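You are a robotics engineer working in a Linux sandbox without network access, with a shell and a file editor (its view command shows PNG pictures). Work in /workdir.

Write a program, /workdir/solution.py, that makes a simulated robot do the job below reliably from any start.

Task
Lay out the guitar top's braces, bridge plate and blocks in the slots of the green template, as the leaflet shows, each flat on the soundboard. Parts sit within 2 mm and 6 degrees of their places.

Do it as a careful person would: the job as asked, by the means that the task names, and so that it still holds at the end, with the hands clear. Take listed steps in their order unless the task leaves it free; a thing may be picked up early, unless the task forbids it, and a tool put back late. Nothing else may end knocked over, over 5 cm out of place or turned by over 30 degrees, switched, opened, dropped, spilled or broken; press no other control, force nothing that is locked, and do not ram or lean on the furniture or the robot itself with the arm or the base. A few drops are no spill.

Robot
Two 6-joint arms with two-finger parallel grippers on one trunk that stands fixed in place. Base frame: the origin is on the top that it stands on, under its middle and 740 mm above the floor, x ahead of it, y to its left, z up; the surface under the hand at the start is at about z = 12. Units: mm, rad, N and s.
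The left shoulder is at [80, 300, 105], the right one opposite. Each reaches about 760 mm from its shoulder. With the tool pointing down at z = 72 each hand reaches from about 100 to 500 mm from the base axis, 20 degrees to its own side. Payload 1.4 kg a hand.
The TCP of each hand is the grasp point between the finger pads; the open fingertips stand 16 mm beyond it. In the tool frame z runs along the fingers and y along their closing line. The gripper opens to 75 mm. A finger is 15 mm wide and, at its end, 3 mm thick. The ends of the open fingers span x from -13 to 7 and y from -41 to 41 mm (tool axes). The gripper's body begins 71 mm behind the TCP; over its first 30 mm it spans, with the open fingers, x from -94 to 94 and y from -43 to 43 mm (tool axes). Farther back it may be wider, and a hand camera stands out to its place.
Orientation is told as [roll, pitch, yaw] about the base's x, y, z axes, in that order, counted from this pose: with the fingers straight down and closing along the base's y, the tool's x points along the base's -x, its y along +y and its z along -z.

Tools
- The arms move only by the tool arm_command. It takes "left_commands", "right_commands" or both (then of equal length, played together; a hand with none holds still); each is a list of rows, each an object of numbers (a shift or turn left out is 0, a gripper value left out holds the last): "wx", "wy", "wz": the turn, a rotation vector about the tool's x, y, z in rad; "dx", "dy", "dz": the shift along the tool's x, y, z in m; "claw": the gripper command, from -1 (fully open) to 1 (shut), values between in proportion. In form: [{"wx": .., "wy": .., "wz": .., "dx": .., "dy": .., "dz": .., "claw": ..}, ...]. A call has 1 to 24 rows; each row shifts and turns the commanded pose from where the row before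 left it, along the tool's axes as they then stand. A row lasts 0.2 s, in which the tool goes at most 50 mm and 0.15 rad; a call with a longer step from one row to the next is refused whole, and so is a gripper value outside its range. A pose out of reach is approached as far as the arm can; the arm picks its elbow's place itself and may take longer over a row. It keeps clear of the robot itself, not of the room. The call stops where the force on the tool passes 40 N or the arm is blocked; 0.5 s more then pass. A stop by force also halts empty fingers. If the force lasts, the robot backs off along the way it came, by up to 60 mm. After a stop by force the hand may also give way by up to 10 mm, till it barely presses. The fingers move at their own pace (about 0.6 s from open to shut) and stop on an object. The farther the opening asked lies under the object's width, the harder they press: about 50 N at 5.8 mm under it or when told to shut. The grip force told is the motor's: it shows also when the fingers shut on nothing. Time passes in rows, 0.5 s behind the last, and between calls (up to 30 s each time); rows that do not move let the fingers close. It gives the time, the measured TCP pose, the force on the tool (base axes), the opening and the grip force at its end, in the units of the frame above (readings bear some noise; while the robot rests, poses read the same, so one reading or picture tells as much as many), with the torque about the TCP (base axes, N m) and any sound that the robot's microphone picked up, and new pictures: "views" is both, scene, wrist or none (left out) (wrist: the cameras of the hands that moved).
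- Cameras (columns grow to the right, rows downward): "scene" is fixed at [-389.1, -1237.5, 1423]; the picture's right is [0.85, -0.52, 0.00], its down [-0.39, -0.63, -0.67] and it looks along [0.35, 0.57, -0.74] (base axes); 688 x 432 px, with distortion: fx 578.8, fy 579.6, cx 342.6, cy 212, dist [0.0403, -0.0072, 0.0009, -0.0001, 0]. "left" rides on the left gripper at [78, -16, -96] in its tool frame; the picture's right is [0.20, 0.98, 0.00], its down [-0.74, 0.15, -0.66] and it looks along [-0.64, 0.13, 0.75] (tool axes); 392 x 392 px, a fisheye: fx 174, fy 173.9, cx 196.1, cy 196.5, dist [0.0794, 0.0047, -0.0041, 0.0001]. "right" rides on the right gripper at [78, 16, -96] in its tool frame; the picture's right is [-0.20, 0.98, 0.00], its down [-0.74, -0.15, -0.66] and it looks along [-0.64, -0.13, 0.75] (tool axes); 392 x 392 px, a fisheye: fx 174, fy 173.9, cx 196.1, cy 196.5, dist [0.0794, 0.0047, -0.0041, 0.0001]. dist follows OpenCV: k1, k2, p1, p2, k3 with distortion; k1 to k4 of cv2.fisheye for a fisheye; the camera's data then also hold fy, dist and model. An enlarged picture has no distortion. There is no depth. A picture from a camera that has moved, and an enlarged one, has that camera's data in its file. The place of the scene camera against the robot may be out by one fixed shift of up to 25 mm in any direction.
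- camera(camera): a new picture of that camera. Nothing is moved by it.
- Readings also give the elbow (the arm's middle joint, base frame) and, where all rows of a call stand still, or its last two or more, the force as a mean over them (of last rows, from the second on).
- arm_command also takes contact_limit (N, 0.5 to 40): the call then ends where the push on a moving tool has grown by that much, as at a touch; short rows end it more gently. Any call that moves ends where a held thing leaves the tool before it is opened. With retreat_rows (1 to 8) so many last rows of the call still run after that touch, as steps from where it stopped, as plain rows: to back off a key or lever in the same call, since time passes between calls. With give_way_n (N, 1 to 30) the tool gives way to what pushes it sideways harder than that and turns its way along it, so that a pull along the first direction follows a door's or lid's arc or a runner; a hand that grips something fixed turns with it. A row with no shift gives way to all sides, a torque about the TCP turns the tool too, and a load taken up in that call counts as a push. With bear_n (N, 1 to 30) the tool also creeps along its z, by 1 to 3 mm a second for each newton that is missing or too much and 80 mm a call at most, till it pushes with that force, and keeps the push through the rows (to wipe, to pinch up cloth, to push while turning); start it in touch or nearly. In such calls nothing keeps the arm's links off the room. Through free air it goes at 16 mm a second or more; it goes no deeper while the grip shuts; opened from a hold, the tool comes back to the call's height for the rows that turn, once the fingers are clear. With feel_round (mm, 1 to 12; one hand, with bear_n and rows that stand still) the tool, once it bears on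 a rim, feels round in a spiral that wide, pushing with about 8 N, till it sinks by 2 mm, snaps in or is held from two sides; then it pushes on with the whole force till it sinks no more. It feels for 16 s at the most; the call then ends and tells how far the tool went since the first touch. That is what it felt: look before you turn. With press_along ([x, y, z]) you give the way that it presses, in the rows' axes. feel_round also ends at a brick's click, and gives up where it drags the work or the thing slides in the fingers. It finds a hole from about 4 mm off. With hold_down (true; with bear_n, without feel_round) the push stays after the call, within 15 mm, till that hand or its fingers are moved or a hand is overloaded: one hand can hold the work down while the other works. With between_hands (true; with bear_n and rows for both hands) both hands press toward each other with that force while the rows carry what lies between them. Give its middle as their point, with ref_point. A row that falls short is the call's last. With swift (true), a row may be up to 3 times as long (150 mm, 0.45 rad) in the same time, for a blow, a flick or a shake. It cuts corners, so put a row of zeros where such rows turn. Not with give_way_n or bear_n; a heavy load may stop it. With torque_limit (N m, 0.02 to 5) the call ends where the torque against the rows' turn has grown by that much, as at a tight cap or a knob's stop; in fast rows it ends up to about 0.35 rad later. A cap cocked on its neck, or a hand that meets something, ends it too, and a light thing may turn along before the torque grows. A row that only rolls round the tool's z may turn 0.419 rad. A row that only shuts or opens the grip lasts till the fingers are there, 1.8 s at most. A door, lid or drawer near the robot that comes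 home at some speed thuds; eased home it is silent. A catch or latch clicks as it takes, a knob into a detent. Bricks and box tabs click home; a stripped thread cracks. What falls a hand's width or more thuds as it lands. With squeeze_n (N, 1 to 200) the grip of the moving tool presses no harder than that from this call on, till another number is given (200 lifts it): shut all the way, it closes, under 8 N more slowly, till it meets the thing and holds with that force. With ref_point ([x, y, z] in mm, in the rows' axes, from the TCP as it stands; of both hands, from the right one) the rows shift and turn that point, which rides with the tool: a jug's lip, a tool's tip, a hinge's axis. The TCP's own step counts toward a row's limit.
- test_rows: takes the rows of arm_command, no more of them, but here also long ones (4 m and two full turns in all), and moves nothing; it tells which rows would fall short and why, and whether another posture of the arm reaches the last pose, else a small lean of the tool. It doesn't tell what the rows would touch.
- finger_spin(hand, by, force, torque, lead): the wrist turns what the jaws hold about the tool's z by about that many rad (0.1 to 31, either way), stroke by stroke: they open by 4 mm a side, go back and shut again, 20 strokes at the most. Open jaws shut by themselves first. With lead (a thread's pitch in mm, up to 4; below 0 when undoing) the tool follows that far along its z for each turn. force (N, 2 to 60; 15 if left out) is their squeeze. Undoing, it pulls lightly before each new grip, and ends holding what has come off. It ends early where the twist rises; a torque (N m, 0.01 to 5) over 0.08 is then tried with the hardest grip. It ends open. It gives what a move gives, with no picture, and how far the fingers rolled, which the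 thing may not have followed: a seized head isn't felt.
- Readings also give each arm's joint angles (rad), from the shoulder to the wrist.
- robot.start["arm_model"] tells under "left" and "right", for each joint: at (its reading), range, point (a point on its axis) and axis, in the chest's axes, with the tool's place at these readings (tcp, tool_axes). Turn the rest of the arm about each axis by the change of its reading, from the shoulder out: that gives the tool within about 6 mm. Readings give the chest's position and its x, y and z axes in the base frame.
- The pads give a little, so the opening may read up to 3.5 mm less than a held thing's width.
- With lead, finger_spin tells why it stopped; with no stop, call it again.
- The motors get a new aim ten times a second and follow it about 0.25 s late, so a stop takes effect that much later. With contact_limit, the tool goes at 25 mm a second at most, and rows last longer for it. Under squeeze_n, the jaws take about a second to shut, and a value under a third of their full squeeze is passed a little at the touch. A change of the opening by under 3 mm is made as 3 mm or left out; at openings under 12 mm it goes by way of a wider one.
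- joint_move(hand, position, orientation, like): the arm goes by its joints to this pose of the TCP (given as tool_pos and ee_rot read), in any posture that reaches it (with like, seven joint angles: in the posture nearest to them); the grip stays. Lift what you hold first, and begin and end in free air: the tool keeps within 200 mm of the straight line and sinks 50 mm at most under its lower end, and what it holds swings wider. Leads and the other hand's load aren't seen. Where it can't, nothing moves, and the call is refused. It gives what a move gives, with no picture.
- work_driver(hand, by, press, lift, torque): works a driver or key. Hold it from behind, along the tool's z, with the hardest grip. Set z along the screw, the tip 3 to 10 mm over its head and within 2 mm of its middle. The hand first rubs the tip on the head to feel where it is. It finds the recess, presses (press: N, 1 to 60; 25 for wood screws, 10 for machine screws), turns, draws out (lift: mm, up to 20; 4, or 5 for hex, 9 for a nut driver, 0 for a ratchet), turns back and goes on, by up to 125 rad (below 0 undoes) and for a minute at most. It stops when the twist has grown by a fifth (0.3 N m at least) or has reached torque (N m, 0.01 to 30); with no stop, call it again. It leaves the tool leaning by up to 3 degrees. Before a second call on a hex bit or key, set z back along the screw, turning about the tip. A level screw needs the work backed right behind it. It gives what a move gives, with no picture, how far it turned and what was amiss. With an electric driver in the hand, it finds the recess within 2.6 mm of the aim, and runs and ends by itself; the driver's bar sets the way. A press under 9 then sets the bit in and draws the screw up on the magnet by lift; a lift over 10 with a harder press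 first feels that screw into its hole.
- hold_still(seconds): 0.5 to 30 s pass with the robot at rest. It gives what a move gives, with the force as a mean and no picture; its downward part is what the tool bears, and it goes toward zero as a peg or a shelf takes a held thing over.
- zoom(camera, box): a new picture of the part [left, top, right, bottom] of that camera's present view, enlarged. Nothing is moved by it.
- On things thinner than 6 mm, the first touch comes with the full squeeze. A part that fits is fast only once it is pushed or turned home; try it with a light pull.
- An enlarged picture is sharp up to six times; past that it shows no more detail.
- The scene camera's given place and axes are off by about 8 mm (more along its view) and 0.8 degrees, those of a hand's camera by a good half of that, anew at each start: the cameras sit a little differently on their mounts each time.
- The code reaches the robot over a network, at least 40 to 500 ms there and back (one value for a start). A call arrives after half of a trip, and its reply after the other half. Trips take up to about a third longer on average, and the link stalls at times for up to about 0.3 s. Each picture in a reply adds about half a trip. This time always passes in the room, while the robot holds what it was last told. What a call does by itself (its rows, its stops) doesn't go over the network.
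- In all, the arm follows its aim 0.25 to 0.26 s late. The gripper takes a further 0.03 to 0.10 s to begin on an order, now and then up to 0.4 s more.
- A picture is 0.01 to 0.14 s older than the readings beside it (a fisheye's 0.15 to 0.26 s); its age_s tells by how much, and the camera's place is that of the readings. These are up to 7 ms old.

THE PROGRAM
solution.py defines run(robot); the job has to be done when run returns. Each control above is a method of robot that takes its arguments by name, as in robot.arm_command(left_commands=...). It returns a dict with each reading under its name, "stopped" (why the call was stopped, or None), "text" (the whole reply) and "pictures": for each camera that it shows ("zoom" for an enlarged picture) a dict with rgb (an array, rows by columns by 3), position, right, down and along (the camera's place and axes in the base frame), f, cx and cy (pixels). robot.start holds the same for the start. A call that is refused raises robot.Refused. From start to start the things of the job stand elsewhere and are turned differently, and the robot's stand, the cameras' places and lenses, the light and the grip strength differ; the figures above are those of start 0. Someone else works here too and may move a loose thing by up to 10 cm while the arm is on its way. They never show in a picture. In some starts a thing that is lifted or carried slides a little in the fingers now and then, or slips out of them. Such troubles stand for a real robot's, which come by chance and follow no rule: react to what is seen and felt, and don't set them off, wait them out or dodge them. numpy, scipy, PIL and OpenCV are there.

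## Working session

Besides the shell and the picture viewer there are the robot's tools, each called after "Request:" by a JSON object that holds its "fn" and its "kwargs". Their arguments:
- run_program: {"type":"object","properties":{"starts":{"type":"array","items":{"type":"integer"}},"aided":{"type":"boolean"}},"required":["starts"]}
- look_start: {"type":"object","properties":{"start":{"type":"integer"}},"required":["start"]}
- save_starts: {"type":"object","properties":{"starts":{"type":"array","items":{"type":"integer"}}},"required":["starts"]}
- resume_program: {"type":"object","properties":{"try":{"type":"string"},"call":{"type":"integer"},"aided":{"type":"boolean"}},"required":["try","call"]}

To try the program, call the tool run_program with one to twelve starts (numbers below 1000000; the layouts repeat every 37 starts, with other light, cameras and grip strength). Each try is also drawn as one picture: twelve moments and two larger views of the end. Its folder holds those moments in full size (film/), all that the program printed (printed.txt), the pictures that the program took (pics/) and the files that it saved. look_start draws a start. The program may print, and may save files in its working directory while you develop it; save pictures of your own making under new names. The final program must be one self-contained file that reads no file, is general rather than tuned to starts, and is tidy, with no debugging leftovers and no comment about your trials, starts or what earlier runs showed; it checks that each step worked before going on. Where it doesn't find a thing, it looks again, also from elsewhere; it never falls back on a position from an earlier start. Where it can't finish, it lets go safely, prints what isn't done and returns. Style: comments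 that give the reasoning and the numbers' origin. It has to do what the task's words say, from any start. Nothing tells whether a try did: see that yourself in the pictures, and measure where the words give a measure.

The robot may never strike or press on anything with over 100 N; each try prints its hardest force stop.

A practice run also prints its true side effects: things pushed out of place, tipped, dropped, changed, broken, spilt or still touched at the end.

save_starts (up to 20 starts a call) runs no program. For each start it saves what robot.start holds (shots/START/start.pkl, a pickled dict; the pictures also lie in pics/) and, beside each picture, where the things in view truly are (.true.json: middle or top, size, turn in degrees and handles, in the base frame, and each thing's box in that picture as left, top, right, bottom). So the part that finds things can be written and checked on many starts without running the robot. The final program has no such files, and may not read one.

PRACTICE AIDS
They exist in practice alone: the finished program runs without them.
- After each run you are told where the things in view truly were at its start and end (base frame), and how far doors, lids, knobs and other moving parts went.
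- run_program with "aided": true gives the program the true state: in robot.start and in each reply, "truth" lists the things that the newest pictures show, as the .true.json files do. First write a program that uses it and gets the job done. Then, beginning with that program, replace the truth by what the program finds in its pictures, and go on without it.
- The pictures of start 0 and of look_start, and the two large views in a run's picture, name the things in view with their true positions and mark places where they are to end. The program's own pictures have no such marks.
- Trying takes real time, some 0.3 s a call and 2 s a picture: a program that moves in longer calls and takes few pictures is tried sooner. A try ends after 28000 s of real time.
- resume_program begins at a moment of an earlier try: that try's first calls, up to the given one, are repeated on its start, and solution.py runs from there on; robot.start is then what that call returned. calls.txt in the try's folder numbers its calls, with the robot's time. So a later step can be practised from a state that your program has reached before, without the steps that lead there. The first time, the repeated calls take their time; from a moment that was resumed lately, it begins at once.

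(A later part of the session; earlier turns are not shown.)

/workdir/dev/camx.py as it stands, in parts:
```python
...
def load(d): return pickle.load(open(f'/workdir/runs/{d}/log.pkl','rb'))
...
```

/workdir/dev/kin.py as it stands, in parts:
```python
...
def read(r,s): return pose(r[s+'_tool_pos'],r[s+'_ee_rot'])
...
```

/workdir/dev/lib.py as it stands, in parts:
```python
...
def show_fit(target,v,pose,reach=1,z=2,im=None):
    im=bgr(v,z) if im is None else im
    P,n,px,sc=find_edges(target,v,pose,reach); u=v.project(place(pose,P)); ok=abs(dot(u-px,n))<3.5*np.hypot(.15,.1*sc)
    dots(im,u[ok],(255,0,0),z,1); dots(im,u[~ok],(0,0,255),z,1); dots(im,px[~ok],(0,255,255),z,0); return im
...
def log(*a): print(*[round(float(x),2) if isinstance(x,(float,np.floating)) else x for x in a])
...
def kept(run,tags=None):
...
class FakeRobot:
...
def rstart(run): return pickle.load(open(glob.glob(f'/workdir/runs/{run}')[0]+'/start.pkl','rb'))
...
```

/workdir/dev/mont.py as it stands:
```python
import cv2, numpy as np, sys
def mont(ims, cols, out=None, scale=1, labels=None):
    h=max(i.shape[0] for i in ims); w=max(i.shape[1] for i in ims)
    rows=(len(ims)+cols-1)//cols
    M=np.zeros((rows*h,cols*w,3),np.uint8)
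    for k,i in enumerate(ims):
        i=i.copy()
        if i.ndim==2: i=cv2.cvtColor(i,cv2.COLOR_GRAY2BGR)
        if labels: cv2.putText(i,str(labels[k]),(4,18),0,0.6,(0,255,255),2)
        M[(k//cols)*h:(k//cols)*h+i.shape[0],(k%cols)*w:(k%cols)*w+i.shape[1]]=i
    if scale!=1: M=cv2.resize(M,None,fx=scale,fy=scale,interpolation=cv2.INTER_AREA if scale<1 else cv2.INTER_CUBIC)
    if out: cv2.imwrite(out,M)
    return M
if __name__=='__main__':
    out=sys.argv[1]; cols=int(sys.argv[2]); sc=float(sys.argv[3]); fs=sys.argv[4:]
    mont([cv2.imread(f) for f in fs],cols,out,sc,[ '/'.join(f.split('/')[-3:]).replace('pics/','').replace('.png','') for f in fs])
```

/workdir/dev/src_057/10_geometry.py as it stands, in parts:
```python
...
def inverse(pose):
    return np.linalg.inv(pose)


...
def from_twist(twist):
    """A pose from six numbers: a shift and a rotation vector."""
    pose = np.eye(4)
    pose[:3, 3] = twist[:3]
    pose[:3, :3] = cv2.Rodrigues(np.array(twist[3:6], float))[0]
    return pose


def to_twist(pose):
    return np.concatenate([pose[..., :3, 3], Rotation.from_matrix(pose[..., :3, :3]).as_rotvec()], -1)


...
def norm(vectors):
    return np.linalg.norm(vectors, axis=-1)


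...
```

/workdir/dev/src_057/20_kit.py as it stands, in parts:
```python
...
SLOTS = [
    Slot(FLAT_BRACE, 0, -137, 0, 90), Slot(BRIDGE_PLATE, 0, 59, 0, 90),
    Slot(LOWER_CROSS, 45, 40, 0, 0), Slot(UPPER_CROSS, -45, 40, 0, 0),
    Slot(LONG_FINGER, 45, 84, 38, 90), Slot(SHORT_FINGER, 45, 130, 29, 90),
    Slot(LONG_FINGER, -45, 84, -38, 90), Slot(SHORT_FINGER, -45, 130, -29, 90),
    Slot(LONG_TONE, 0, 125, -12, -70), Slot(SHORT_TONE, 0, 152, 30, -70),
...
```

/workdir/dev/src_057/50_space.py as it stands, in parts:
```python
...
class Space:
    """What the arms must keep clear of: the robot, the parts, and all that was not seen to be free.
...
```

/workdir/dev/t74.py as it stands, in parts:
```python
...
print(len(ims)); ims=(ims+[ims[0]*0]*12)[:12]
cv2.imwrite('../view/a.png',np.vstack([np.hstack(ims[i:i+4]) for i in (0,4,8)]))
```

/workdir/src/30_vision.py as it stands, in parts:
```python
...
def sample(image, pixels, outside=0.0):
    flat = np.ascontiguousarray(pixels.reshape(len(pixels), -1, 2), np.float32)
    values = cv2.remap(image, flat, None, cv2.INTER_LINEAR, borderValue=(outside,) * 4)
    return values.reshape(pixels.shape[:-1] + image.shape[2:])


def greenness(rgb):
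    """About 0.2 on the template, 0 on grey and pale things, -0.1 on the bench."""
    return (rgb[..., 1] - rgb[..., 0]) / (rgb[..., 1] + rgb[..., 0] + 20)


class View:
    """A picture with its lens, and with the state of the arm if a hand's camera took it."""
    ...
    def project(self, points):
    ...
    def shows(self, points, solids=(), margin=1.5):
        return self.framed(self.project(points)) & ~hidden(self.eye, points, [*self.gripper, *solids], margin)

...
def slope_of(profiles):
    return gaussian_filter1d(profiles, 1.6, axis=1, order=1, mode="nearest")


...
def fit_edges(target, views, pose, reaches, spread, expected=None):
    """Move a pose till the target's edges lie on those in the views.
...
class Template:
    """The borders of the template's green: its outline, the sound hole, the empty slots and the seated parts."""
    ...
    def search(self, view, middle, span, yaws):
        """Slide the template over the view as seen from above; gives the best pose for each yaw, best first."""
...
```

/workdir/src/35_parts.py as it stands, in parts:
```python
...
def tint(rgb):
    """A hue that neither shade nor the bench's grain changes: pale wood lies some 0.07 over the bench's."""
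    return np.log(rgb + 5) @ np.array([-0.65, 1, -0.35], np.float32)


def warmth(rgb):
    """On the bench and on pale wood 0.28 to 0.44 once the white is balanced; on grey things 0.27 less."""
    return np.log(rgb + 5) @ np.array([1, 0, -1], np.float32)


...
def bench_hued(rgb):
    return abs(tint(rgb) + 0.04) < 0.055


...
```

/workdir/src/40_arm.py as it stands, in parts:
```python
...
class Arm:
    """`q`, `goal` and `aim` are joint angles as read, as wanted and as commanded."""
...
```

View /workdir/view/a.png

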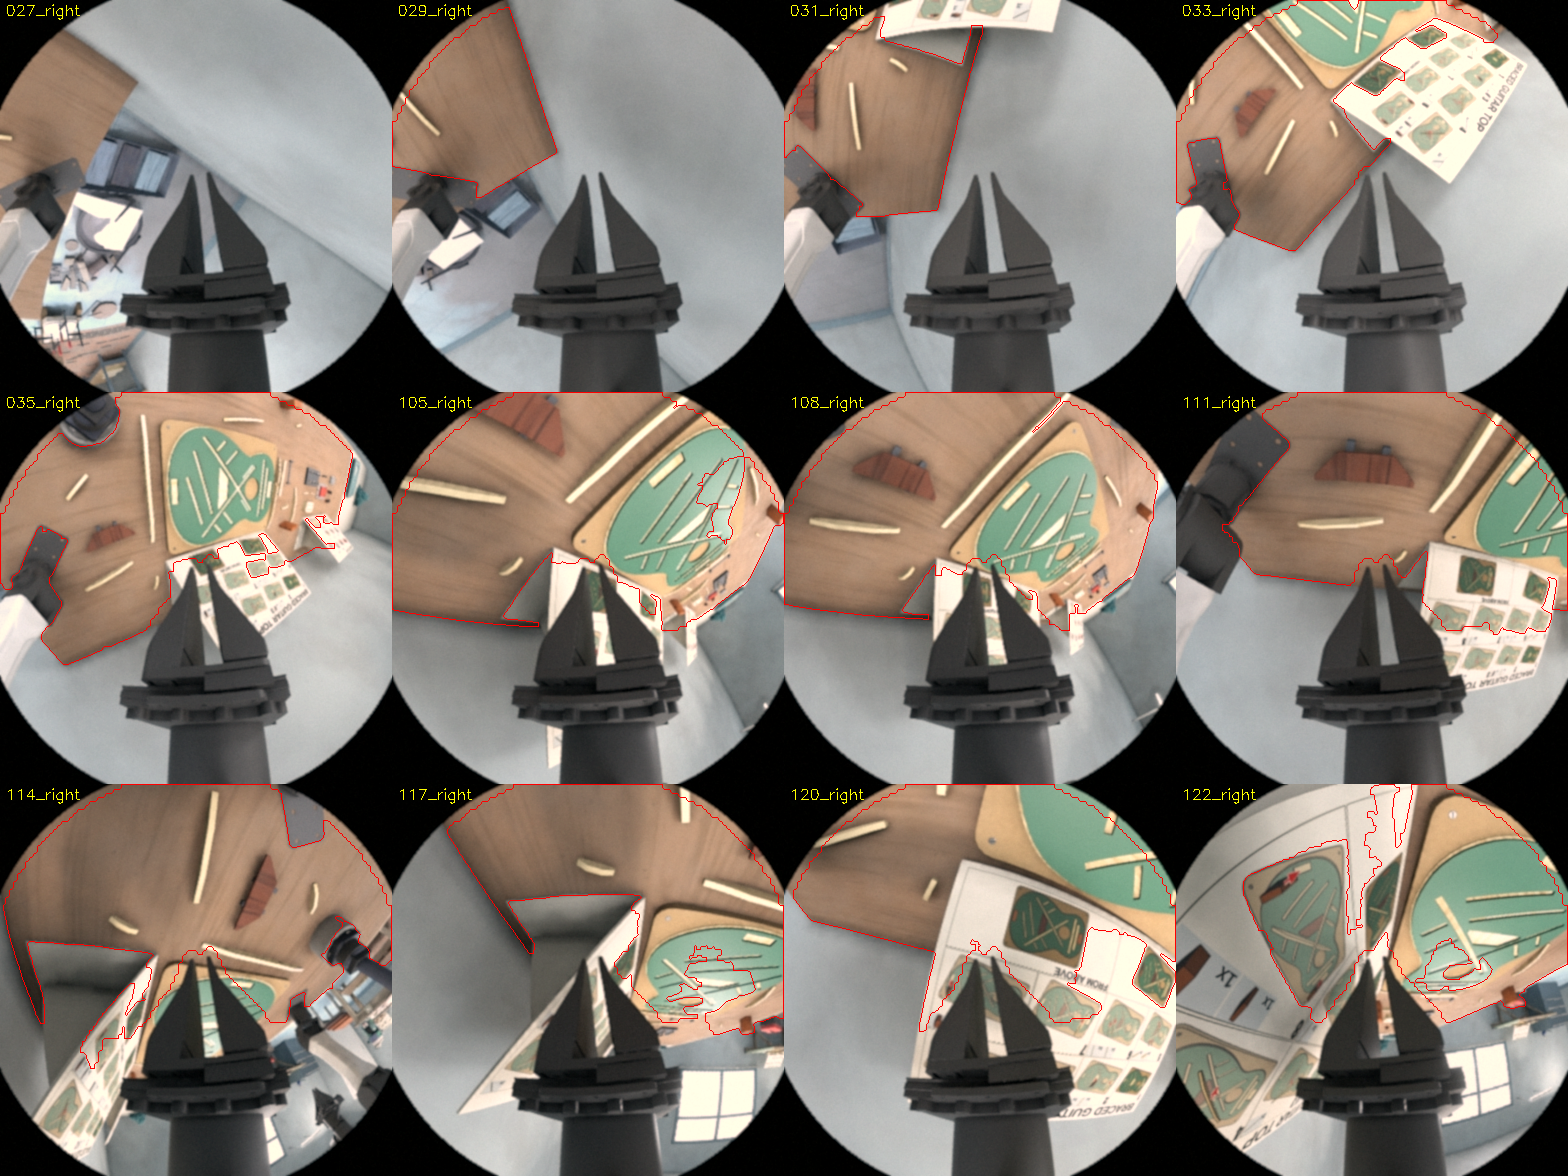

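```bash
cd /workdir/dev && cat > t75.py <<'E'
from lib import *
rows=[]
runs=sorted(glob.glob('/workdir/runs/04[4-9]_*')+glob.glob('/workdir/runs/05[07]_*')+glob.glob('/workdir/runs/063_*'))
cells=None
for d in runs:
    run=os.path.basename(d)
    if not os.path.exists(d+'/kept.pkl') or not os.path.exists(d+'/my'): continue
    try: sw=kept(run,('sweep',))
    except Exception as e: print(run,'ERR',str(e)[:50]); continue
    if not sw: continue
    st=rstart(run); arms={s:Arm(FakeRobot(st),s) for s in ('left','right')}
    if cells is None: cells=Space(list(arms.values())).cells
    for t in sw:
        v=t[2]; g=arms[v.side].gains; v.rgb=np.minimum(v.rgb*g,255*min(g[0],1))
    for a in arms.values():
        around=cells[(norm(cells-a.linkage.foot)<500)&(cells[...,0]>0)]
        col=np.vstack([sample(t[2].rgb,t[2].project(around))[t[2].shows(around)] for t in sw if t[2].side==a.side]); b=col[bench_hued(col)]; c=b[warmth(b)>0.21]
        rows.append((int(run.split('start')[1]),a.side=='right',np.median(tint(b)),np.median(warmth(b)),np.median(tint(c)),np.median(warmth(c)),len(c)/len(col),*np.percentile(warmth(c),[5,95])))
R=np.array(rows); np.set_printoptions(precision=3); print(len(R)); P=[0,1,5,50,95,99,100]
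for c,n in enumerate(('old hue','old warm','new hue','new warm','share','w5','w95')): print(n,np.percentile(R[:,2+c],P))
print(R[np.argsort(R[:,3]-R[:,5])[:8]])
E
python t75.py
```

```text
114
old hue [-0.065 -0.061 -0.057 -0.044 -0.036 -0.033 -0.033]
old warm [0.255 0.278 0.306 0.346 0.395 0.412 0.45 ]
new hue [-0.073 -0.071 -0.059 -0.046 -0.038 -0.035 -0.034]
new warm [0.283 0.299 0.315 0.353 0.404 0.418 0.455]
share [0.425 0.436 0.524 0.659 0.77  0.78  0.785]
w5 [0.249 0.259 0.27  0.305 0.338 0.353 0.366]
w95 [0.328 0.335 0.352 0.418 0.472 0.49  0.54 ]
[[1037.       1.      -0.035    0.255   -0.073    0.407    0.427    0.31     0.452]
 [  75.       1.      -0.06     0.358   -0.072    0.393    0.425    0.306    0.466]
 [  75.       0.      -0.043    0.328   -0.051    0.352    0.505    0.259    0.455]
 [  72.       1.      -0.044    0.356   -0.048    0.37     0.51     0.313    0.429]
 [  48.       0.      -0.043    0.346   -0.045    0.358    0.756    0.288    0.419]
 [  52.       0.      -0.046    0.397   -0.048    0.408    0.76     0.334    0.463]
 [  76.       1.      -0.038    0.33    -0.042    0.34     0.528    0.287    0.415]
 [1065.       0.      -0.043    0.347   -0.045    0.357    0.757    0.287    0.412]]
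```

```bash
cd /workdir && grep -v "glide off\|\] box\|settle" runs/063_start1041/log.txt | grep -n "=====\|INSPECT\|SETBACK\|explore" | cut -c1-150 | awk 'NR<=75'
```

```text
45:[148] ===== 0 flat brace [259. -53.9 1.3 -0.1 0.5 -5.5]
54:[183] ===== 0 flat brace [118.6 -491.2 0.4 0. 0. -101.2]
73:[228] INSPECT flat brace 2 [0.1 0.6 0.6]
74:[228] ===== 1 bridge plate [425.1 -703.7 13.7 -0.3 -0.4 90.2]
83:[264] ===== 1 bridge plate [250.4 -702.1 0.5 0. 0. 42.6]
102:[304] INSPECT bridge plate 2 [0.3 0.3 1.3]
103:[304] ===== 2 lower cross brace [131.6 -139.5 2.1 0. 0. 12.8]
121:[343] INSPECT lower cross brace 2 [0.6 0.2 0.6]
122:[343] ===== 3 upper cross brace [183.5 -459.1 3.9 -0.6 -0. 85.7]
139:[385] INSPECT upper cross brace 2 [0.7 0.2 0.6]
143:[392] INSPECT lower cross brace 2 [0.4 0.3 0.6]
144:[392] ===== 4 long finger brace [339.8 -742.2 4.9 -0.1 0.3 129.8]
162:[430] INSPECT long finger brace 2 [0.2 0.5 1.1]
163:[430] ===== 5 short finger brace [330.7 -623.9 4.3 -0.5 0.1 149.6]
181:[470] INSPECT short finger brace 2 [0.1 0.2 0.7]
182:[470] ===== 6 long finger brace [137.9 -49.2 0.7 -0.3 0.1 -94.9]
200:[509] INSPECT long finger brace 2 [0.4 0.3 0.8]
201:[509] ===== 7 short finger brace [290.8 77.9 -0.4 0.4 0.4 -69.2]
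219:[555] INSPECT short finger brace 2 [0.3 0.4 1. ]
220:[555] ===== 8 long tone bar [417.7 -866.4 6.3 0.2 0.5 -159.5]
228:[575] ===== 8 long tone bar [386.2 -810.4 2.1 0.2 -0.2 -151.6]
237:[609] ===== 8 long tone bar [259.7 -710.9 1.3 0. 0. 97.3]
255:[657] INSPECT long tone bar 2 [0.6 0.2 0.7]
256:[657] ===== 9 short tone bar [330.5 -576.6 4.1 0.4 0.2 -174.7]
274:[697] INSPECT short tone bar 2 [0.3 0.3 0.7]
275:[697] ===== 10 transverse bar [387.8 -108.8 2.9 -0.2 -0.4 -174.3]
293:[738] INSPECT transverse bar 2 [0.3 0.5 1.1]
294:[738] ===== 11 neck block [218.9 92.2 -0.2 0.4 0.1 146.1]
315:[791] INSPECT neck block 5 [0.2 0.9 0.3]
316:[791] ===== 12 end block [518.5 -26.6 3.2 -0.7 -0.1 91.5]
324:[821] ===== 12 end block [418.2 0. 0.1 0. 0. 51.9]
348:[872] INSPECT end block 2 [0.7 0.5 0.8]
349:[872] ===== check
359:[900] INSPECT bridge plate 2 [0.2 0.6 0.9]
363:[906] INSPECT lower cross brace 2 [0.5 0.4 0.4]
367:[913] INSPECT upper cross brace 2 [0.2 0.3 1.1]
371:[919] INSPECT lower cross brace 2 [0.6 0.8 0.5]
375:[925] INSPECT long finger brace 2 [0.3 0.3 1. ]
379:[931] INSPECT short finger brace 2 [0.1 0.3 0.4]
383:[937] INSPECT long finger brace 2 [0.3 0.3 1.3]
387:[945] INSPECT short finger brace 2 [0.4 0.3 1.4]
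391:[952] INSPECT long tone bar 2 [0.4 0.4 0.8]
395:[958] INSPECT short tone bar 2 [0. 0.2 0.5]
411:[1012] INSPECT end block 2 [0.7 0.7 0.2]
412:[1012] explore [360. -200. 0.]
416:[1018] explore [730. 200. 0.]
417:[1022] explore [50. 320. 0.]
419:[1035] explore [140. 460. 0.]
420:[1038] explore [680. 390. 0.]
421:[1041] explore [80. -920. 0.]
422:[1044] explore [620. 690. 0.]
423:[1047] explore [140. 820. 0.]
424:[1049] explore [690. -610. 0.]
426:[1052] explore [280. 960. 0.]
427:[1055] explore [520. 870. 0.]
428:[1057] explore [740. 420. 0.]
429:[1059] explore [710. 0. 0.]
430:[1062] explore [50. -430. 0.]
432:[1066] explore [50. 430. 0.]
433:[1069] explore [360. -140. 0.]
435:[1074] explore [710. -130. 0.]
440:[1083] explore [50. 700. 0.]
441:[1087] explore [160. 980. 0.]
442:[1089] explore [740. -260. 0.]
444:[1092] explore [730. -130. 0.]
446:[1095] explore [600. -760. 0.]
448:[1099] explore [630. 420. 0.]
449:[1102] explore [50. -830. 0.]
453:[1115] explore [360. -200. 0.]
473:[1170] explore [50. 130. 0.]
482:[1191] explore [710. 100. 0.]
483:[1196] explore [720. 310. 0.]
484:[1198] explore [240. 470. 0.]
485:[1200] explore [50. -820. 0.]
486:[1204] explore [400. -890. 0.]
```

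```bash
cd /workdir && grep -v "glide off\|\] box\|settle" runs/063_start1041/log.txt | sed -n '294,315p;349,358p;395,411p' | cut -c1-170;  grep -v "glide off\|\] box\|settle" runs/063_start1041/log.txt | sed -n '412,900p' | grep -v explore | cut -c1-200 | head -40
```

```text
[738] ===== 11 neck block [218.9 92.2 -0.2 0.4 0.1 146.1]
[739] CHECKPOINT
[739] plan direct neck block 0.02 right [3.9 0. 49.4 180. -5. 180. ]
[744] track neck block 0.97 76 [0.2 -4.3 -0.1 -0.8 0.3 0.4] z 0.05
[746] track neck block 1.0 78 [-0. -0. -0.1 -0.1 0. -0. ] z -0.01
[750] shut 25.1 [-0.3 -0.5 0.2 0.3 0.2 0.1]
[752] track neck block 1.0 48 [0.2 -0. -0.2 0.2 0.1 0.3] z 49.71
[758] track neck block 1.0 48 [-0. 0. -0.1 0. 0.1 0.1] z 26.92
[758] sight right 0.72 379 [-1.64 0.7 1.07 0.19 0.05 -0.29]
[762] rim at 2.76 [2.4 2.1 2.8 -0. -0.1 -0.1]
[764] side [[-3.5 1.9 -0.1] [-2.9 2.1 7.6]] F [-2. -2. 2.]
[765] end [[-0.7 -0.1 -0.4] [0.1 -0.2 9. ]] F [-6. 0. 6.]
[766] home [[-0.5 -0.3 -0.6] [-0.5 -0.3 -0.3]] F [4. 3. 6.]
[766] OFF neck block [0.5 0.3 -0.4] [-3.9 -2.8 6. ] tips 32.24
[772] sight right 0.72 459 [-2.99 1.82 1.23 0.34 0.22 -0.14]
[775] sight right 0.6 266 [0.06 2.22 3.06 0.45 -0.38 -0.27]
[780] sight left 0.8 547 [0.89 -0.31 -0.18 0.02 -0.13 -0.36]
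[783] sight left 0.83 612 [1.47 -0.45 0.87 0.34 -0.21 -0.43]
[788] sight right 0.73 434 [-2.52 1.67 1.41 -0.05 0.06 -0.2 ]
[791] sight right 0.69 380 [-0.11 3.01 2.64 0.64 -0.17 -0.33]
[791] track neck block 0.9 271 [-0.1 -0.7 -0.2 0.2 -0.1 -0. ] z 14.72
[791] INSPECT neck block 5 [0.2 0.9 0.3]
[872] ===== check
[875] sight right 0.74 601 [-2.22 1.49 1.13 0.32 0.26 -0.11]
[878] sight right 0.54 291 [0.71 2.23 2.7 0.43 -0.3 -0.34]
[883] sight left 0.79 700 [0.85 -1.25 0.02 0.21 -0.01 -0.31]
[886] sight left 0.78 620 [1.35 -3.01 0.01 -0.08 -0.05 -0.3 ]
[891] sight right 0.72 556 [-2.81 2.7 1.5 0.55 0.22 -0. ]
[894] sight right 0.58 376 [0.08 1.42 2.24 0.54 -0.11 -0.35]
[897] sight right 0.82 500 [-2.69 2.85 1.87 0.53 0.27 0. ]
[900] sight right 0.71 486 [0.89 2.21 2.13 0.45 -0.03 -0.39]
[900] track bridge plate 0.88 74 [-0.2 -0.4 0.9 0.1 0.1 -0.1] z 15.82
[958] INSPECT short tone bar 2 [0. 0.2 0.5]
[962] sight right 0.55 229 [-0.58 2.18 1.76 0.62 -0.45 -0. ]
[965] sight right 0.53 291 [-1.08 0.62 1.6 0.12 -0.07 -0.01]
[970] sight left 0.72 596 [1.14 0.28 -0.7 0.4 -0.1 0.14]
[973] sight left 0.66 430 [1.94 -1.17 0.75 0.12 -0.2 -0.04]
[978] sight right 0.5 395 [-1.96 1.11 2.18 0.3 -0.11 -0.15]
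[981] sight right 0.69 683 [-3. 1.7 1.2 0.42 0.24 -0.04]
[984] sight right 0.65 433 [-3.43 1.79 0.39 0.36 0.33 -0.03]
[988] sight right 0.32 111 [-4.34 0.09 10.31 1.05 -5.03 -0.84]
[994] sight left 0.68 449 [0.66 -0.13 0.28 -0.03 -0.1 -0.31]
[998] sight left 0.43 184 [0.22 -0.03 8.51 -1.44 -1.32 -0.14]
[1003] sight right 0.6 422 [-2.34 1.8 0.68 0.3 0.04 -0.07]
[1006] sight right 0.42 217 [-1.74 1.14 2.61 0.26 0.05 -0.29]
[1009] sight right 0.87 202 [1.05 2.54 1.17 0.59 -0.22 -0.37]
[1012] sight right 0.76 430 [1.69 3.14 1.54 0.47 -0.08 -0.41]
[1012] track end block 0.84 92 [0.6 -0. 0.1 0.3 0. 0.7] z 15.07
[1012] INSPECT end block 2 [0.7 0.7 0.2]
[1014] sight right 0.55 344 [-2.13 1.86 1.55 0.27 0.08 0.04]
[1016] sight right 0.86 232 [-2.05 1.26 0.14 -0.07 -0.04 -0.01]
[1018] sight right 0.68 371 [-2.14 1.84 0.35 0.32 0.25 -0.31]
[1035] recognise pale [439. 242. 7.] 105 []
[1052] sight right 0.83 214 [-1.77 2.5 -0.71 -0.14 -0.08 0.19]
[1066] sight right 0.96 261 [0.69 -1. 0.76 0.29 -0.16 -0.13]
[1074] sight right 0.48 220 [-2.63 1.54 1.09 0.32 0.27 -0.24]
[1076] sight right 0.72 305 [-3. 1.35 -0.05 0. 0.02 -0.03]
[1078] sight right 0.53 269 [0.15 1.91 2.91 0.52 -0.27 -0.42]
[1080] sight right 0.62 414 [-3.12 2.59 0.9 0.45 0.3 -0.05]
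[1083] sight right 0.57 362 [-1.32 1.24 1.13 0.15 0.21 -0.4 ]
[1092] sight right 0.49 251 [-3.25 1.93 0.08 0.01 0.09 -0. ]
[1095] sight right 0.37 67 [0.45 1.52 2.49 0.02 -1.03 -0.81]
[1099] sight right 0.73 101 [0.25 3.68 0.85 0.48 0.38 -0.43]
[1108] sight right 0.38 159 [-0.44 1.32 3.06 0.97 -0.86 0.1 ]
[1110] sight right 0.47 196 [0.38 3.66 1.65 0.73 -0.4 -0.25]
[1115] recognise pale [440. 224. 7.] 108 []
[1118] sight right 0.55 336 [-2.75 2.37 1.19 0.31 0.06 -0.01]
[1120] sight right 0.9 181 [-1.77 0.99 0.13 -0.07 -0.17 -0.08]
[1122] sight right 0.58 302 [-1.99 2.24 1.39 0.43 -0.09 -0.35]
[1124] sight right 0.22 35 [2.24 0.25 1.62 0.52 0.55 0.04]
[1132] sight right 0.71 34 [-1.2 2.5 0.4 0.28 -0.11 -0.13]
[1134] sight right 0.9 112 [-1.33 2.66 -0.18 0.35 -0.13 0.08]
[1136] sight right 0.88 191 [1.27 2.37 1.69 0.2 0.09 -0.27]
[1139] sight right 0.85 254 [0.56 1.68 -0.24 0.04 -0.22 -0.05]
[1141] sight right 0.53 313 [-2.22 -1.2 2.93 0.2 0.07 -0.16]
[1143] sight right 0.65 212 [0.44 0.48 0.57 -0.12 -0.05 -0.22]
[1145] sight right 0.3 99 [-2.12 0.77 6.46 0.6 -2.21 -0.51]
[1150] recognise pale [437. 236. 7.] 106 []
[1153] recognise pale [365. 180. 7.] 60 [('maple spacer', 0.9, 0.9, [0.3, 0.1, 0.3]), ('maple spacer', 2.77, 0.48, [6.2, 89.5, 0.0])]
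[1156] recognise pale [365. 281. 7.] 60 [('maple spacer', 0.79, 0.96, [-0.6, -0.7, -0.1]), ('maple spacer', 2.95, 0.5, [1.1, 89.3, -0.5])]
[1159] sight right 0.6 380 [-2.6 2.76 0.88 0.34 0.13 -0.15]
[1162] sight right 0.59 405 [-1.75 1.71 1.14 0.4 0.3 -0.28]
[1164] sight right 0.61 385 [-1.67 2.79 2.12 0.59 0.29 -0.35]
[1166] sight right 0.55 367 [-0.44 2.74 1.15 0.51 -0.07 -0.28]
[1170] recognise pale [440. 225. 7.] 102 []
[1176] sight right 0.83 20 [-0.54 3.07 -0.41 0.13 0.17 0.2 ]
[1179] sight right 0.83 265 [0.51 1.89 -0.24 0.19 -0.19 -0.11]
[1181] sight right 0.72 231 [0.46 1.63 0.01 0.32 -0.3 -0.19]
[1183] sight right 0.85 340 [0.78 2.37 -0.38 0.02 -0.44 0.1 ]
```

```bash
cd /workdir/dev && cat > t76.py <<'E'
from lib import *
run=sys.argv[1]; ns=list(map(int,sys.argv[2].split(',')))
st=rstart(run); arms={s:Arm(FakeRobot(st),s) for s in ('left','right')}; print([a.gains for a in arms.values()])
T=Template(); T.filled=list(SLOTS); ims=[]
for tag,n,views,fit in kept(run,lambda t,n:t=='sight' and n in ns):
    v=views[0]; raw=v.rgb; g=arms[v.side].gains; v.rgb=np.minimum(raw*g,255*min(g[0],1))
    f=fit_edges(T,[v],fit.pose,(1.5,1),np.repeat([5,.025],3)); im=show_fit(T,v,f.pose,1,2)
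    v.rgb=raw; f0=fit_edges(T,[v],fit.pose,(1.5,1),np.repeat([5,.025],3)); print(n,fit.share,f.share,f0.share)
    cv2.putText(im,str(n),(5,15),0,.5,(0,255,255)); ims.append(im)
cv2.imwrite('../view/a.png',np.vstack([np.hstack(ims[i:i+2]) for i in range(0,len(ims)-1,2)]))
E
python t76.py 063_start1041 878,962,978,1006
```

```text
[array([0.98, 1.  , 1.05], dtype=float32), array([1.04, 1.  , 0.99], dtype=float32)]
878 0.5369003690036901 0.654228855721393 0.7512437810945274
962 0.5544794188861986 0.6640926640926641 0.7364341085271318
978 0.49810844892812106 0.70020964360587 0.7358490566037735
1006 0.4189189189189189 0.6125356125356125 0.6752136752136753
```

View /workdir/view/a.png

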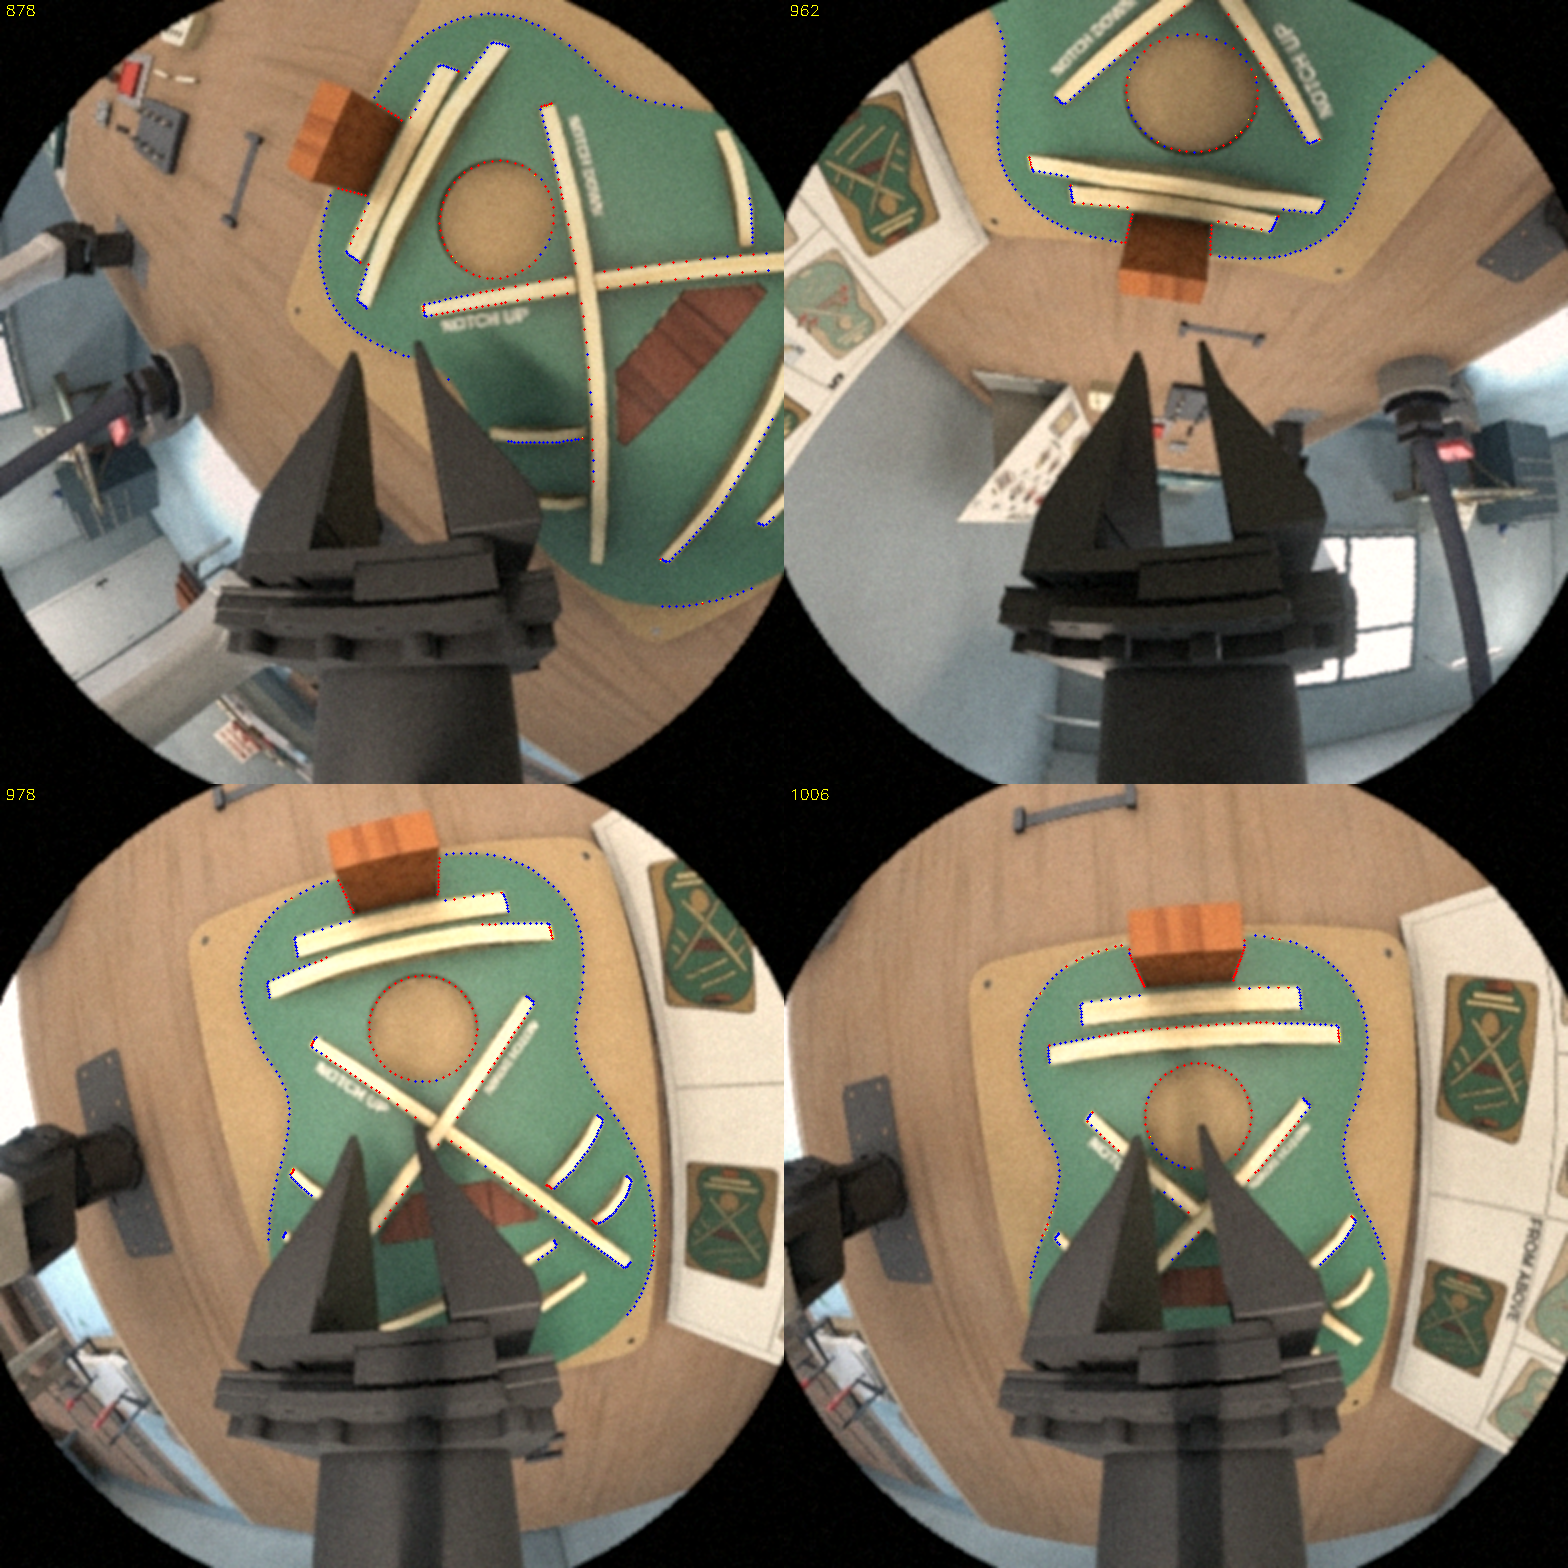

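```bash
cd /workdir/dev && cat > t77.py <<'E'
from lib import *
import re
runs=sorted(glob.glob('/workdir/runs/05[07]_*')+glob.glob('/workdir/runs/063_*')+glob.glob('/workdir/runs/049_*'))
data=[]
for d in runs:
    run=os.path.basename(d); m=re.search(r'\[(\d+)\] ===== check',open(d+'/log.txt').read())
    if not m or not os.path.exists(d+'/my'): continue
    c=int(m.group(1)); st=rstart(run); arms={s:Arm(FakeRobot(st),s) for s in ('left','right')}
    S=kept(run,lambda t,n:t=='sight' and c<n<c+95)
    for tag,n,views,fit in S[::3]:
        v=views[0]; g=arms[v.side].gains; v.rgb=np.minimum(v.rgb*g,255*min(g[0],1)); data.append((int(run.split('start')[1]),n,v,fit.pose))
print(len(data)); pickle.dump([(s,n,v.__dict__,p) for s,n,v,p in data],open('/tmp/sights.pkl','wb'))
E
python t77.py; cat > t78.py <<'E'
from lib import *
data=[]
for s,n,d,p in pickle.load(open('/tmp/sights.pkl','rb')):
    v=View.__new__(View); v.__dict__.update(d); data.append((s,n,v,p))
T=Template(); T.filled=list(SLOTS); rng=np.random.default_rng(0); np.set_printoptions(precision=2)
starts=[p@from_twist(rng.normal(size=6)*[2,2,2,.005,.005,.005]) for *_,p in data]
def variant(th,deep):
    def judge(profiles,inner,outer):
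        slope=slope_of(profiles[...,0]); g=greenness(inner)
        if deep: g=np.maximum(g,np.roll(g,deep,1))
        return slope,(g>th)&(greenness(outer)<g-0.05)&(slope>1.5)
    return judge
base=None
for th,deep in ((0.06,0),(0.03,0),(0.0,0),(0.06,2),(0.06,3),(0.04,2)):
    T.judge=variant(th,deep); F=[fit_edges(T,[v],p0,(5,3,1.5,1),np.repeat([5,.025],3)) for (s,n,v,p),p0 in zip(data,starts)]
    sh=np.array([f.share for f in F]); base=base or F
    d=np.array([norm(to_twist(inverse(a.pose)@b.pose)[:3]) for a,b in zip(base,F)])
    print(th,deep,np.percentile(sh,[0,1,5,25,50,75]),'moved',np.percentile(d,[50,90,99,100]),'1041',sh[[s==1041 for s,*_ in data]].round(2),flush=True)
E
python t78.py
```

```text
Traceback (most recent call last):
  File "/workdir/dev/t77.py", line 9, in <module>
    S=kept(run,lambda t,n:t=='sight' and c<n<c+95)
  File "/workdir/dev/lib.py", line 30, in kept
    with open(d+'/kept.pkl','rb') as f:
         ~~~~^^^^^^^^^^^^^^^^^^^^
FileNotFoundError: [Errno 2] No such file or directory: '/workdir/runs/049_start73/kept.pkl'
Traceback (most recent call last):
  File "/workdir/dev/t78.py", line 3, in <module>
    for s,n,d,p in pickle.load(open('/tmp/sights.pkl','rb')):
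                               ~~~~^^^^^^^^^^^^^^^^^^^^^^^^
FileNotFoundError: [Errno 2] No such file or directory: '/tmp/sights.pkl'
```

```bash
cd /workdir && grep -v "glide off\|\] box\|settle\|sight \|CHECKPOINT" runs/063_start1008/log.txt | awk '/===== 5 /{f=1} f' | cut -c1-215 | head -120
```

```text
[502] ===== 5 short finger brace [272.4 -543.9 1.3 0. -0.1 7.2]
[503] plan direct short finger brace 0.87 right [3.8 0. 23.6 180. -20. 180. ]
[507] track short finger brace 0.98 51 [-2. -0.9 0.5 -0.1 -0.2 0.1] z 1.81
[509] track short finger brace 1.0 52 [-0. 1. 0.2 -0. -0.1 0. ] z 2.02
[513] floor at 2.02 part 2.02 [0.] rise -0.0 planned 7.97 True
[516] shut 5.8 [0.6 0.7 -1.1 0. 0.3 0.3]
[518] track short finger brace 0.95 18 [1.1 -0.4 0.2 0.4 0.5 0.4] z 44.46
[523] track short finger brace 1.0 13 [-0.5 0. -0. -0. -0. 0. ] z 26.91
[528] rim at 1.89 [3.5 1.6 1.9 -0.2 -0.1 -0. ]
[530] side [[-2.3 0.8 1.3] [-1.9 1. 6.8]] F [3. -6. -0.]
[531] end [[-0.8 -0. 0.6] [-0.2 -0.2 7.5]] F [-4. 2. 4.]
[533] home [[-1.6 -0.5 -0.1] [-1.6 -0.5 0.2]] F [2. -2. 7.]
[533] OFF short finger brace [1.6 0.5 -0. ] [-2.6 -0.2 7.5] tips 4.73
[543] track short finger brace 0.9 66 [0.3 0.2 0.7 0.3 -0.5 -0. ] z 15.65
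[543] INSPECT short finger brace 2 [0.3 0.2 0.9]
[543] ===== 6 long finger brace [372.8 287. 0.5 -0.2 0. 13.8]
[544] plan direct long finger brace 1.87 left [3.8 0. 23.6 180. -20. 180. ]
[550] track long finger brace 1.0 58 [-1.7 0.6 -0.1 0.3 -0.2 0.6] z 0.39
[552] track long finger brace 0.98 57 [0.4 0.7 -0. 0. 0.1 0. ] z 0.37
[556] floor at 1.17 part 0.38 [0.] rise 0.79 planned 6.33 True
[559] shut 5.8 [-0.4 -0.2 -0.5 0.3 0.2 -0.1]
[561] track long finger brace 1.0 25 [-0.3 0.2 0.1 -0.2 0.2 -0.4] z 46.05
[567] track long finger brace 1.0 25 [0. -0. 0. -0.1 0. 0. ] z 25.47
[572] rim at 3.59 [5. -2.9 3.6 -0.3 -0.5 0. ]
[574] side [[-4.9 2.9 2.6] [-4.3 3.1 11. ]] F [-6. -4. 1.]
[575] end [[1.1 -0.5 -0.1] [1.8 -0.3 9. ]] F [-8. -2. 1.]
[577] home [[-3.6 -0.9 1.1] [-3.6 -0.9 2. ]] F [8. 3. 1.]
[577] OFF long finger brace [3.6 -0.9 1.5] [-3.18 7.87 0.95] tips 6.37
[581] track long finger brace 1.0 25 [-0.2 -0. 0. -0. 0. 0. ] z 30.94
[586] rim at 3.26 [1.6 -1.7 3.3 0. -0.2 -0. ]
[588] side [[-2.9 2.3 1.2] [-2.4 2.7 9.1]] F [-7. -4. 1.]
[589] end [[1.2 -0.7 0.2] [2. -0.5 9.7]] F [-9. -2. 1.]
[591] home [[0.4 -0.7 -0.7] [0.4 -0.6 -0.3]] F [6. 3. 2.]
[591] OFF long finger brace [-0.4 -0.6 -0.5] [-2.46 6.17 2.13] tips 5.91
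[602] track long finger brace 0.96 74 [0.3 -0.1 0.3 0.1 -0.4 0.1] z 15.27
[602] INSPECT long finger brace 2 [0.3 0.1 0.5]
[602] ===== 7 short finger brace [425.6 181.4 0.7 -0.4 -0.1 160.7]
[603] plan relay short finger brace inf 3.55 left True 0.0 [-1. 0. 16. 180. 0. -0.] 7.0 [370. 110. 0. 0. 0. -101.6]
[610] track short finger brace 1.0 52 [0.5 0.1 0.5 0.1 0.1 -0.2] z 1.18
[612] track short finger brace 1.0 52 [-0. 0.8 -0.1 0. -0. -0.2] z 1.08
[617] floor at 0.83 part 1.08 [0.] rise -0.25 planned 1.02 True
[621] shut 6.0 [1. -1. -0.1 0.3 -0. -0.1]
[623] track short finger brace 1.0 19 [-0.1 -0.3 0.1 0.3 -0.1 -0.3] z 45.41
[632] laid True [0.2 -0.2 0.7 -0. 0.1 -0.1]
[635] ===== 7 short finger brace [369.8 110.5 1. 0. 0. -101.6]
[636] plan direct short finger brace 0.37 right [3.8 -0. 23.6 180. 20. 0. ]
[642] track short finger brace 1.0 52 [-0.8 -0.3 -0.7 0.1 -0.2 -0.3] z 0.31
[644] track short finger brace 1.0 47 [0.3 -2.1 -1. 0. -0. 0.1] z -0.67
[650] floor at -0.4 part -0.67 [0.] rise 0.28 planned 5.33 True
[655] shut 5.8 [1. -0.8 0.1 0.3 0.2 0.4]
[657] track short finger brace 0.95 19 [0.6 0.1 0. -0.2 -0.1 0.2] z 49.7
[663] track short finger brace 0.9 18 [0.2 0. 0. -0.1 -0.1 0.1] z 25.59
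[667] rim at 4.06 [-2.9 2.4 4.1 0.1 0.2 0.6]
[669] side [[-3.5 0.7 1.8] [-3.1 1. 7.3]] F [0. -6. -0.]
[670] end [[0.1 1.1 -0.6] [0.7 1.3 6.2]] F [-2. 3. 4.]
[672] home [[-0.8 -0.1 0.4] [-0.8 0.2 0.5]] F [1. -0. 21.]
[672] OFF short finger brace [-0.8 0. 0.4] [-0.7 0.1 20.9] tips 5.77
[682] track short finger brace 0.92 34 [-1.7 1.2 -5.1 -0.6 5.7 0.3] z 9.84
[682] INSPECT short finger brace 2 [1.8 1.3 7.1]
[687] track short finger brace 0.83 112 [-1.2 -0.5 2.1 -0.9 5.6 0.9] z 16.98
[687] INSPECT short finger brace 3 [1.4 0.8 4.1]
[687] ===== 7 short finger brace [228.5 -201.7 17. -0.9 5.6 135.1]
[688] plan direct short finger brace 0.0 right [1. 0. 22. 180. 0. 180.]
[695] track short finger brace 0.97 37 [-2.3 2.6 0.1 0.9 -0. -0. ] z 17.22
[697] track short finger brace 0.97 37 [0.3 0.5 0.3 0.4 -0.1 0.1] z 17.53
[701] floor at 20.13 part 17.43 [19.] rise 1.13 planned 22.84 False
[703] STOPPED stopped in row 1 (right hand): the force on the tool passed its limit at 67 N (the readings are from after the stop); the commanded pose is now the measured one
[704] stop stopped in row 1 (right hand): the force on the tool passed its limit at 67 N (the readings are from after the stop); the commanded pose is now the measured one
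[704] SETBACK the right arm was stopped: stopped in row 1 (right hand): the force on the tool passed its limit at 67 N (the readings are from after the stop); the commanded pose is now the measured one
[713] track short finger brace 0.75 78 [3.7 -5.3 6.6 -35.5 -0.7 0.5] z 21.49
[713] INSPECT short finger brace 2 [3.7 6.2 8.8]
[721] track short finger brace 0.42 65 [0.1 -0.5 3.1 0.1 -0.3 0.3] z 17.98
[725] track short finger brace 0.29 42 [0.1 -0.3 0.2 0.3 -2. 0.1] z 15.08
[730] track short finger brace 0.31 70 [0.3 -0.5 1.9 -4.7 -3.4 0.2] z 16.79
[733] track short finger brace 0.31 75 [0.1 -0.4 0.4 0.2 -2.8 0.1] z 15.3
[733] ===== 7 short finger brace [228.6 -194.8 21.5 -35.5 -0.5 135.1]
[734] plan direct short finger brace 0.0 right [1. -0. 22. 180. 0. -0.]
[738] track short finger brace 0.56 29 [-0.4 0.1 2.2 -1.9 1.3 -0.3] z 23.25
[738] SETBACK the short finger brace is not where it was
[747] track short finger brace 0.77 80 [3.1 -5.2 5.3 -25.3 -2.3 -0.2] z 20.24
[747] INSPECT short finger brace 2 [3.2 5.7 7.6]
[752] track short finger brace 0.29 45 [0.2 -0.5 3. 4.3 0.9 -0. ] z 17.88
[756] track short finger brace 0.24 46 [0.8 -0.7 2.3 -0.4 -2.5 0.4] z 17.26
[761] track short finger brace 0.29 75 [0.2 -0.3 3. 6.6 -0.5 0.5] z 17.91
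[764] track short finger brace 0.3 81 [0.4 -0.9 1.5 -0.9 -3.4 0.5] z 16.44
[764] ===== 7 short finger brace [228.9 -195.3 20.2 -25.3 -2.3 134.6]
[765] plan direct short finger brace 0.0 right [1. 0. 22. 180. 0. 180.]
[770] track short finger brace 0.61 36 [-1.6 2. 0.9 -5.4 -1. 1.8] z 20.16
[770] SETBACK the short finger brace is not where it was
[779] track short finger brace 0.82 85 [3.5 -5.4 6.5 -40.4 -1.2 0.4] z 21.43
[779] INSPECT short finger brace 2 [3.5 6.6 9.1]
[785] track short finger brace 0.29 45 [-0.5 -0.6 2. 1.8 0.9 -0.5] z 16.89
[789] track short finger brace 0.32 41 [-0.5 -0. -2.8 2.2 -0.9 0.1] z 12.13
[794] track short finger brace 0.27 54 [0. -0.9 0.2 5.3 -5.8 0.3] z 15.08
[798] track short finger brace 0.28 57 [-0.2 0.2 -1.4 -1.7 -3. 0.3] z 13.48
[798] ===== 7 short finger brace [228.7 -194.8 21.4 -40.4 -1. 135.1]
[799] plan relay short finger brace inf 4.28 right False 1.49 [-1. -1.5 17.2 -172. 0. 0. ] 7.0 [270. -460. 0. 0. 0. -153.1]
[806] track short finger brace 0.56 29 [0.3 -0.4 2.3 -1.3 1.2 -0. ] z 23.45
[806] SETBACK the short finger brace is not where it was
[815] track short finger brace 0.73 76 [3.8 -4.8 5.9 -29. -2.1 0. ] z 20.8
[815] INSPECT short finger brace 2 [3.9 5.4 8.3]
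[821] track short finger brace 0.4 63 [0.2 -0.4 4.1 -2. -0.4 0.2] z 19.0
[825] track short finger brace 0.27 38 [-0.2 -0. -0.7 -1.6 -1.4 0.2] z 14.23
[830] track short finger brace 0.26 46 [-0.1 0.1 -0.8 -0.9 -2.4 0.3] z 14.1
[833] track short finger brace 0.59 186 [3.4 -6. 6.9 -37.3 -0.8 0.3] z 21.84
[833] ===== 7 short finger brace [228.1 -195. 20.8 -29. -2. 134.9]
[834] plan direct short finger brace 0.0 right [1. 0. 22. 180. 0. 180.]
[839] track short finger brace 0.62 35 [-2.2 2.7 -1.5 -5.1 -0.1 1.4] z 18.12
[841] track short finger brace 0.67 22 [0.4 0.6 0.2 -1.6 -0.2 -0.1] z 17.93
[847] floor at 17.0 part 17.95 [19.] rise -2.0 planned 15.05 False
[851] shut 0.0 [-0.7 0. -0.4 0.1 -0.2 0.4]
[851] SETBACK the fingers missed the short finger brace
[860] track short finger brace 0.75 79 [3.8 -5.3 5.9 -34.5 -1.1 0.4] z 20.78
[860] INSPECT short finger brace 2 [3.8 6.2 8.2]
[866] track short finger brace 0.6 93 [3.8 -5.5 6.3 -36.7 -0.5 0.4] z 21.22
[870] track short finger brace 0.24 39 [0.1 -0.5 0.6 -0.6 -3.7 -0.2] z 15.53
[875] track short finger brace 0.25 55 [-0. -0.4 1.5 1. -2.2 -0.1] z 16.41
[878] track short finger brace 0.29 75 [-0. -0.6 1.3 -1.6 -2.7 0.2] z 16.25
[878] ===== 7 short finger brace [228.5 -194.7 20.8 -34.5 -0.9 135.1]
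[879] plan direct short finger brace 0.0 right [1. -0. 22. 180. 0. -0.]
```

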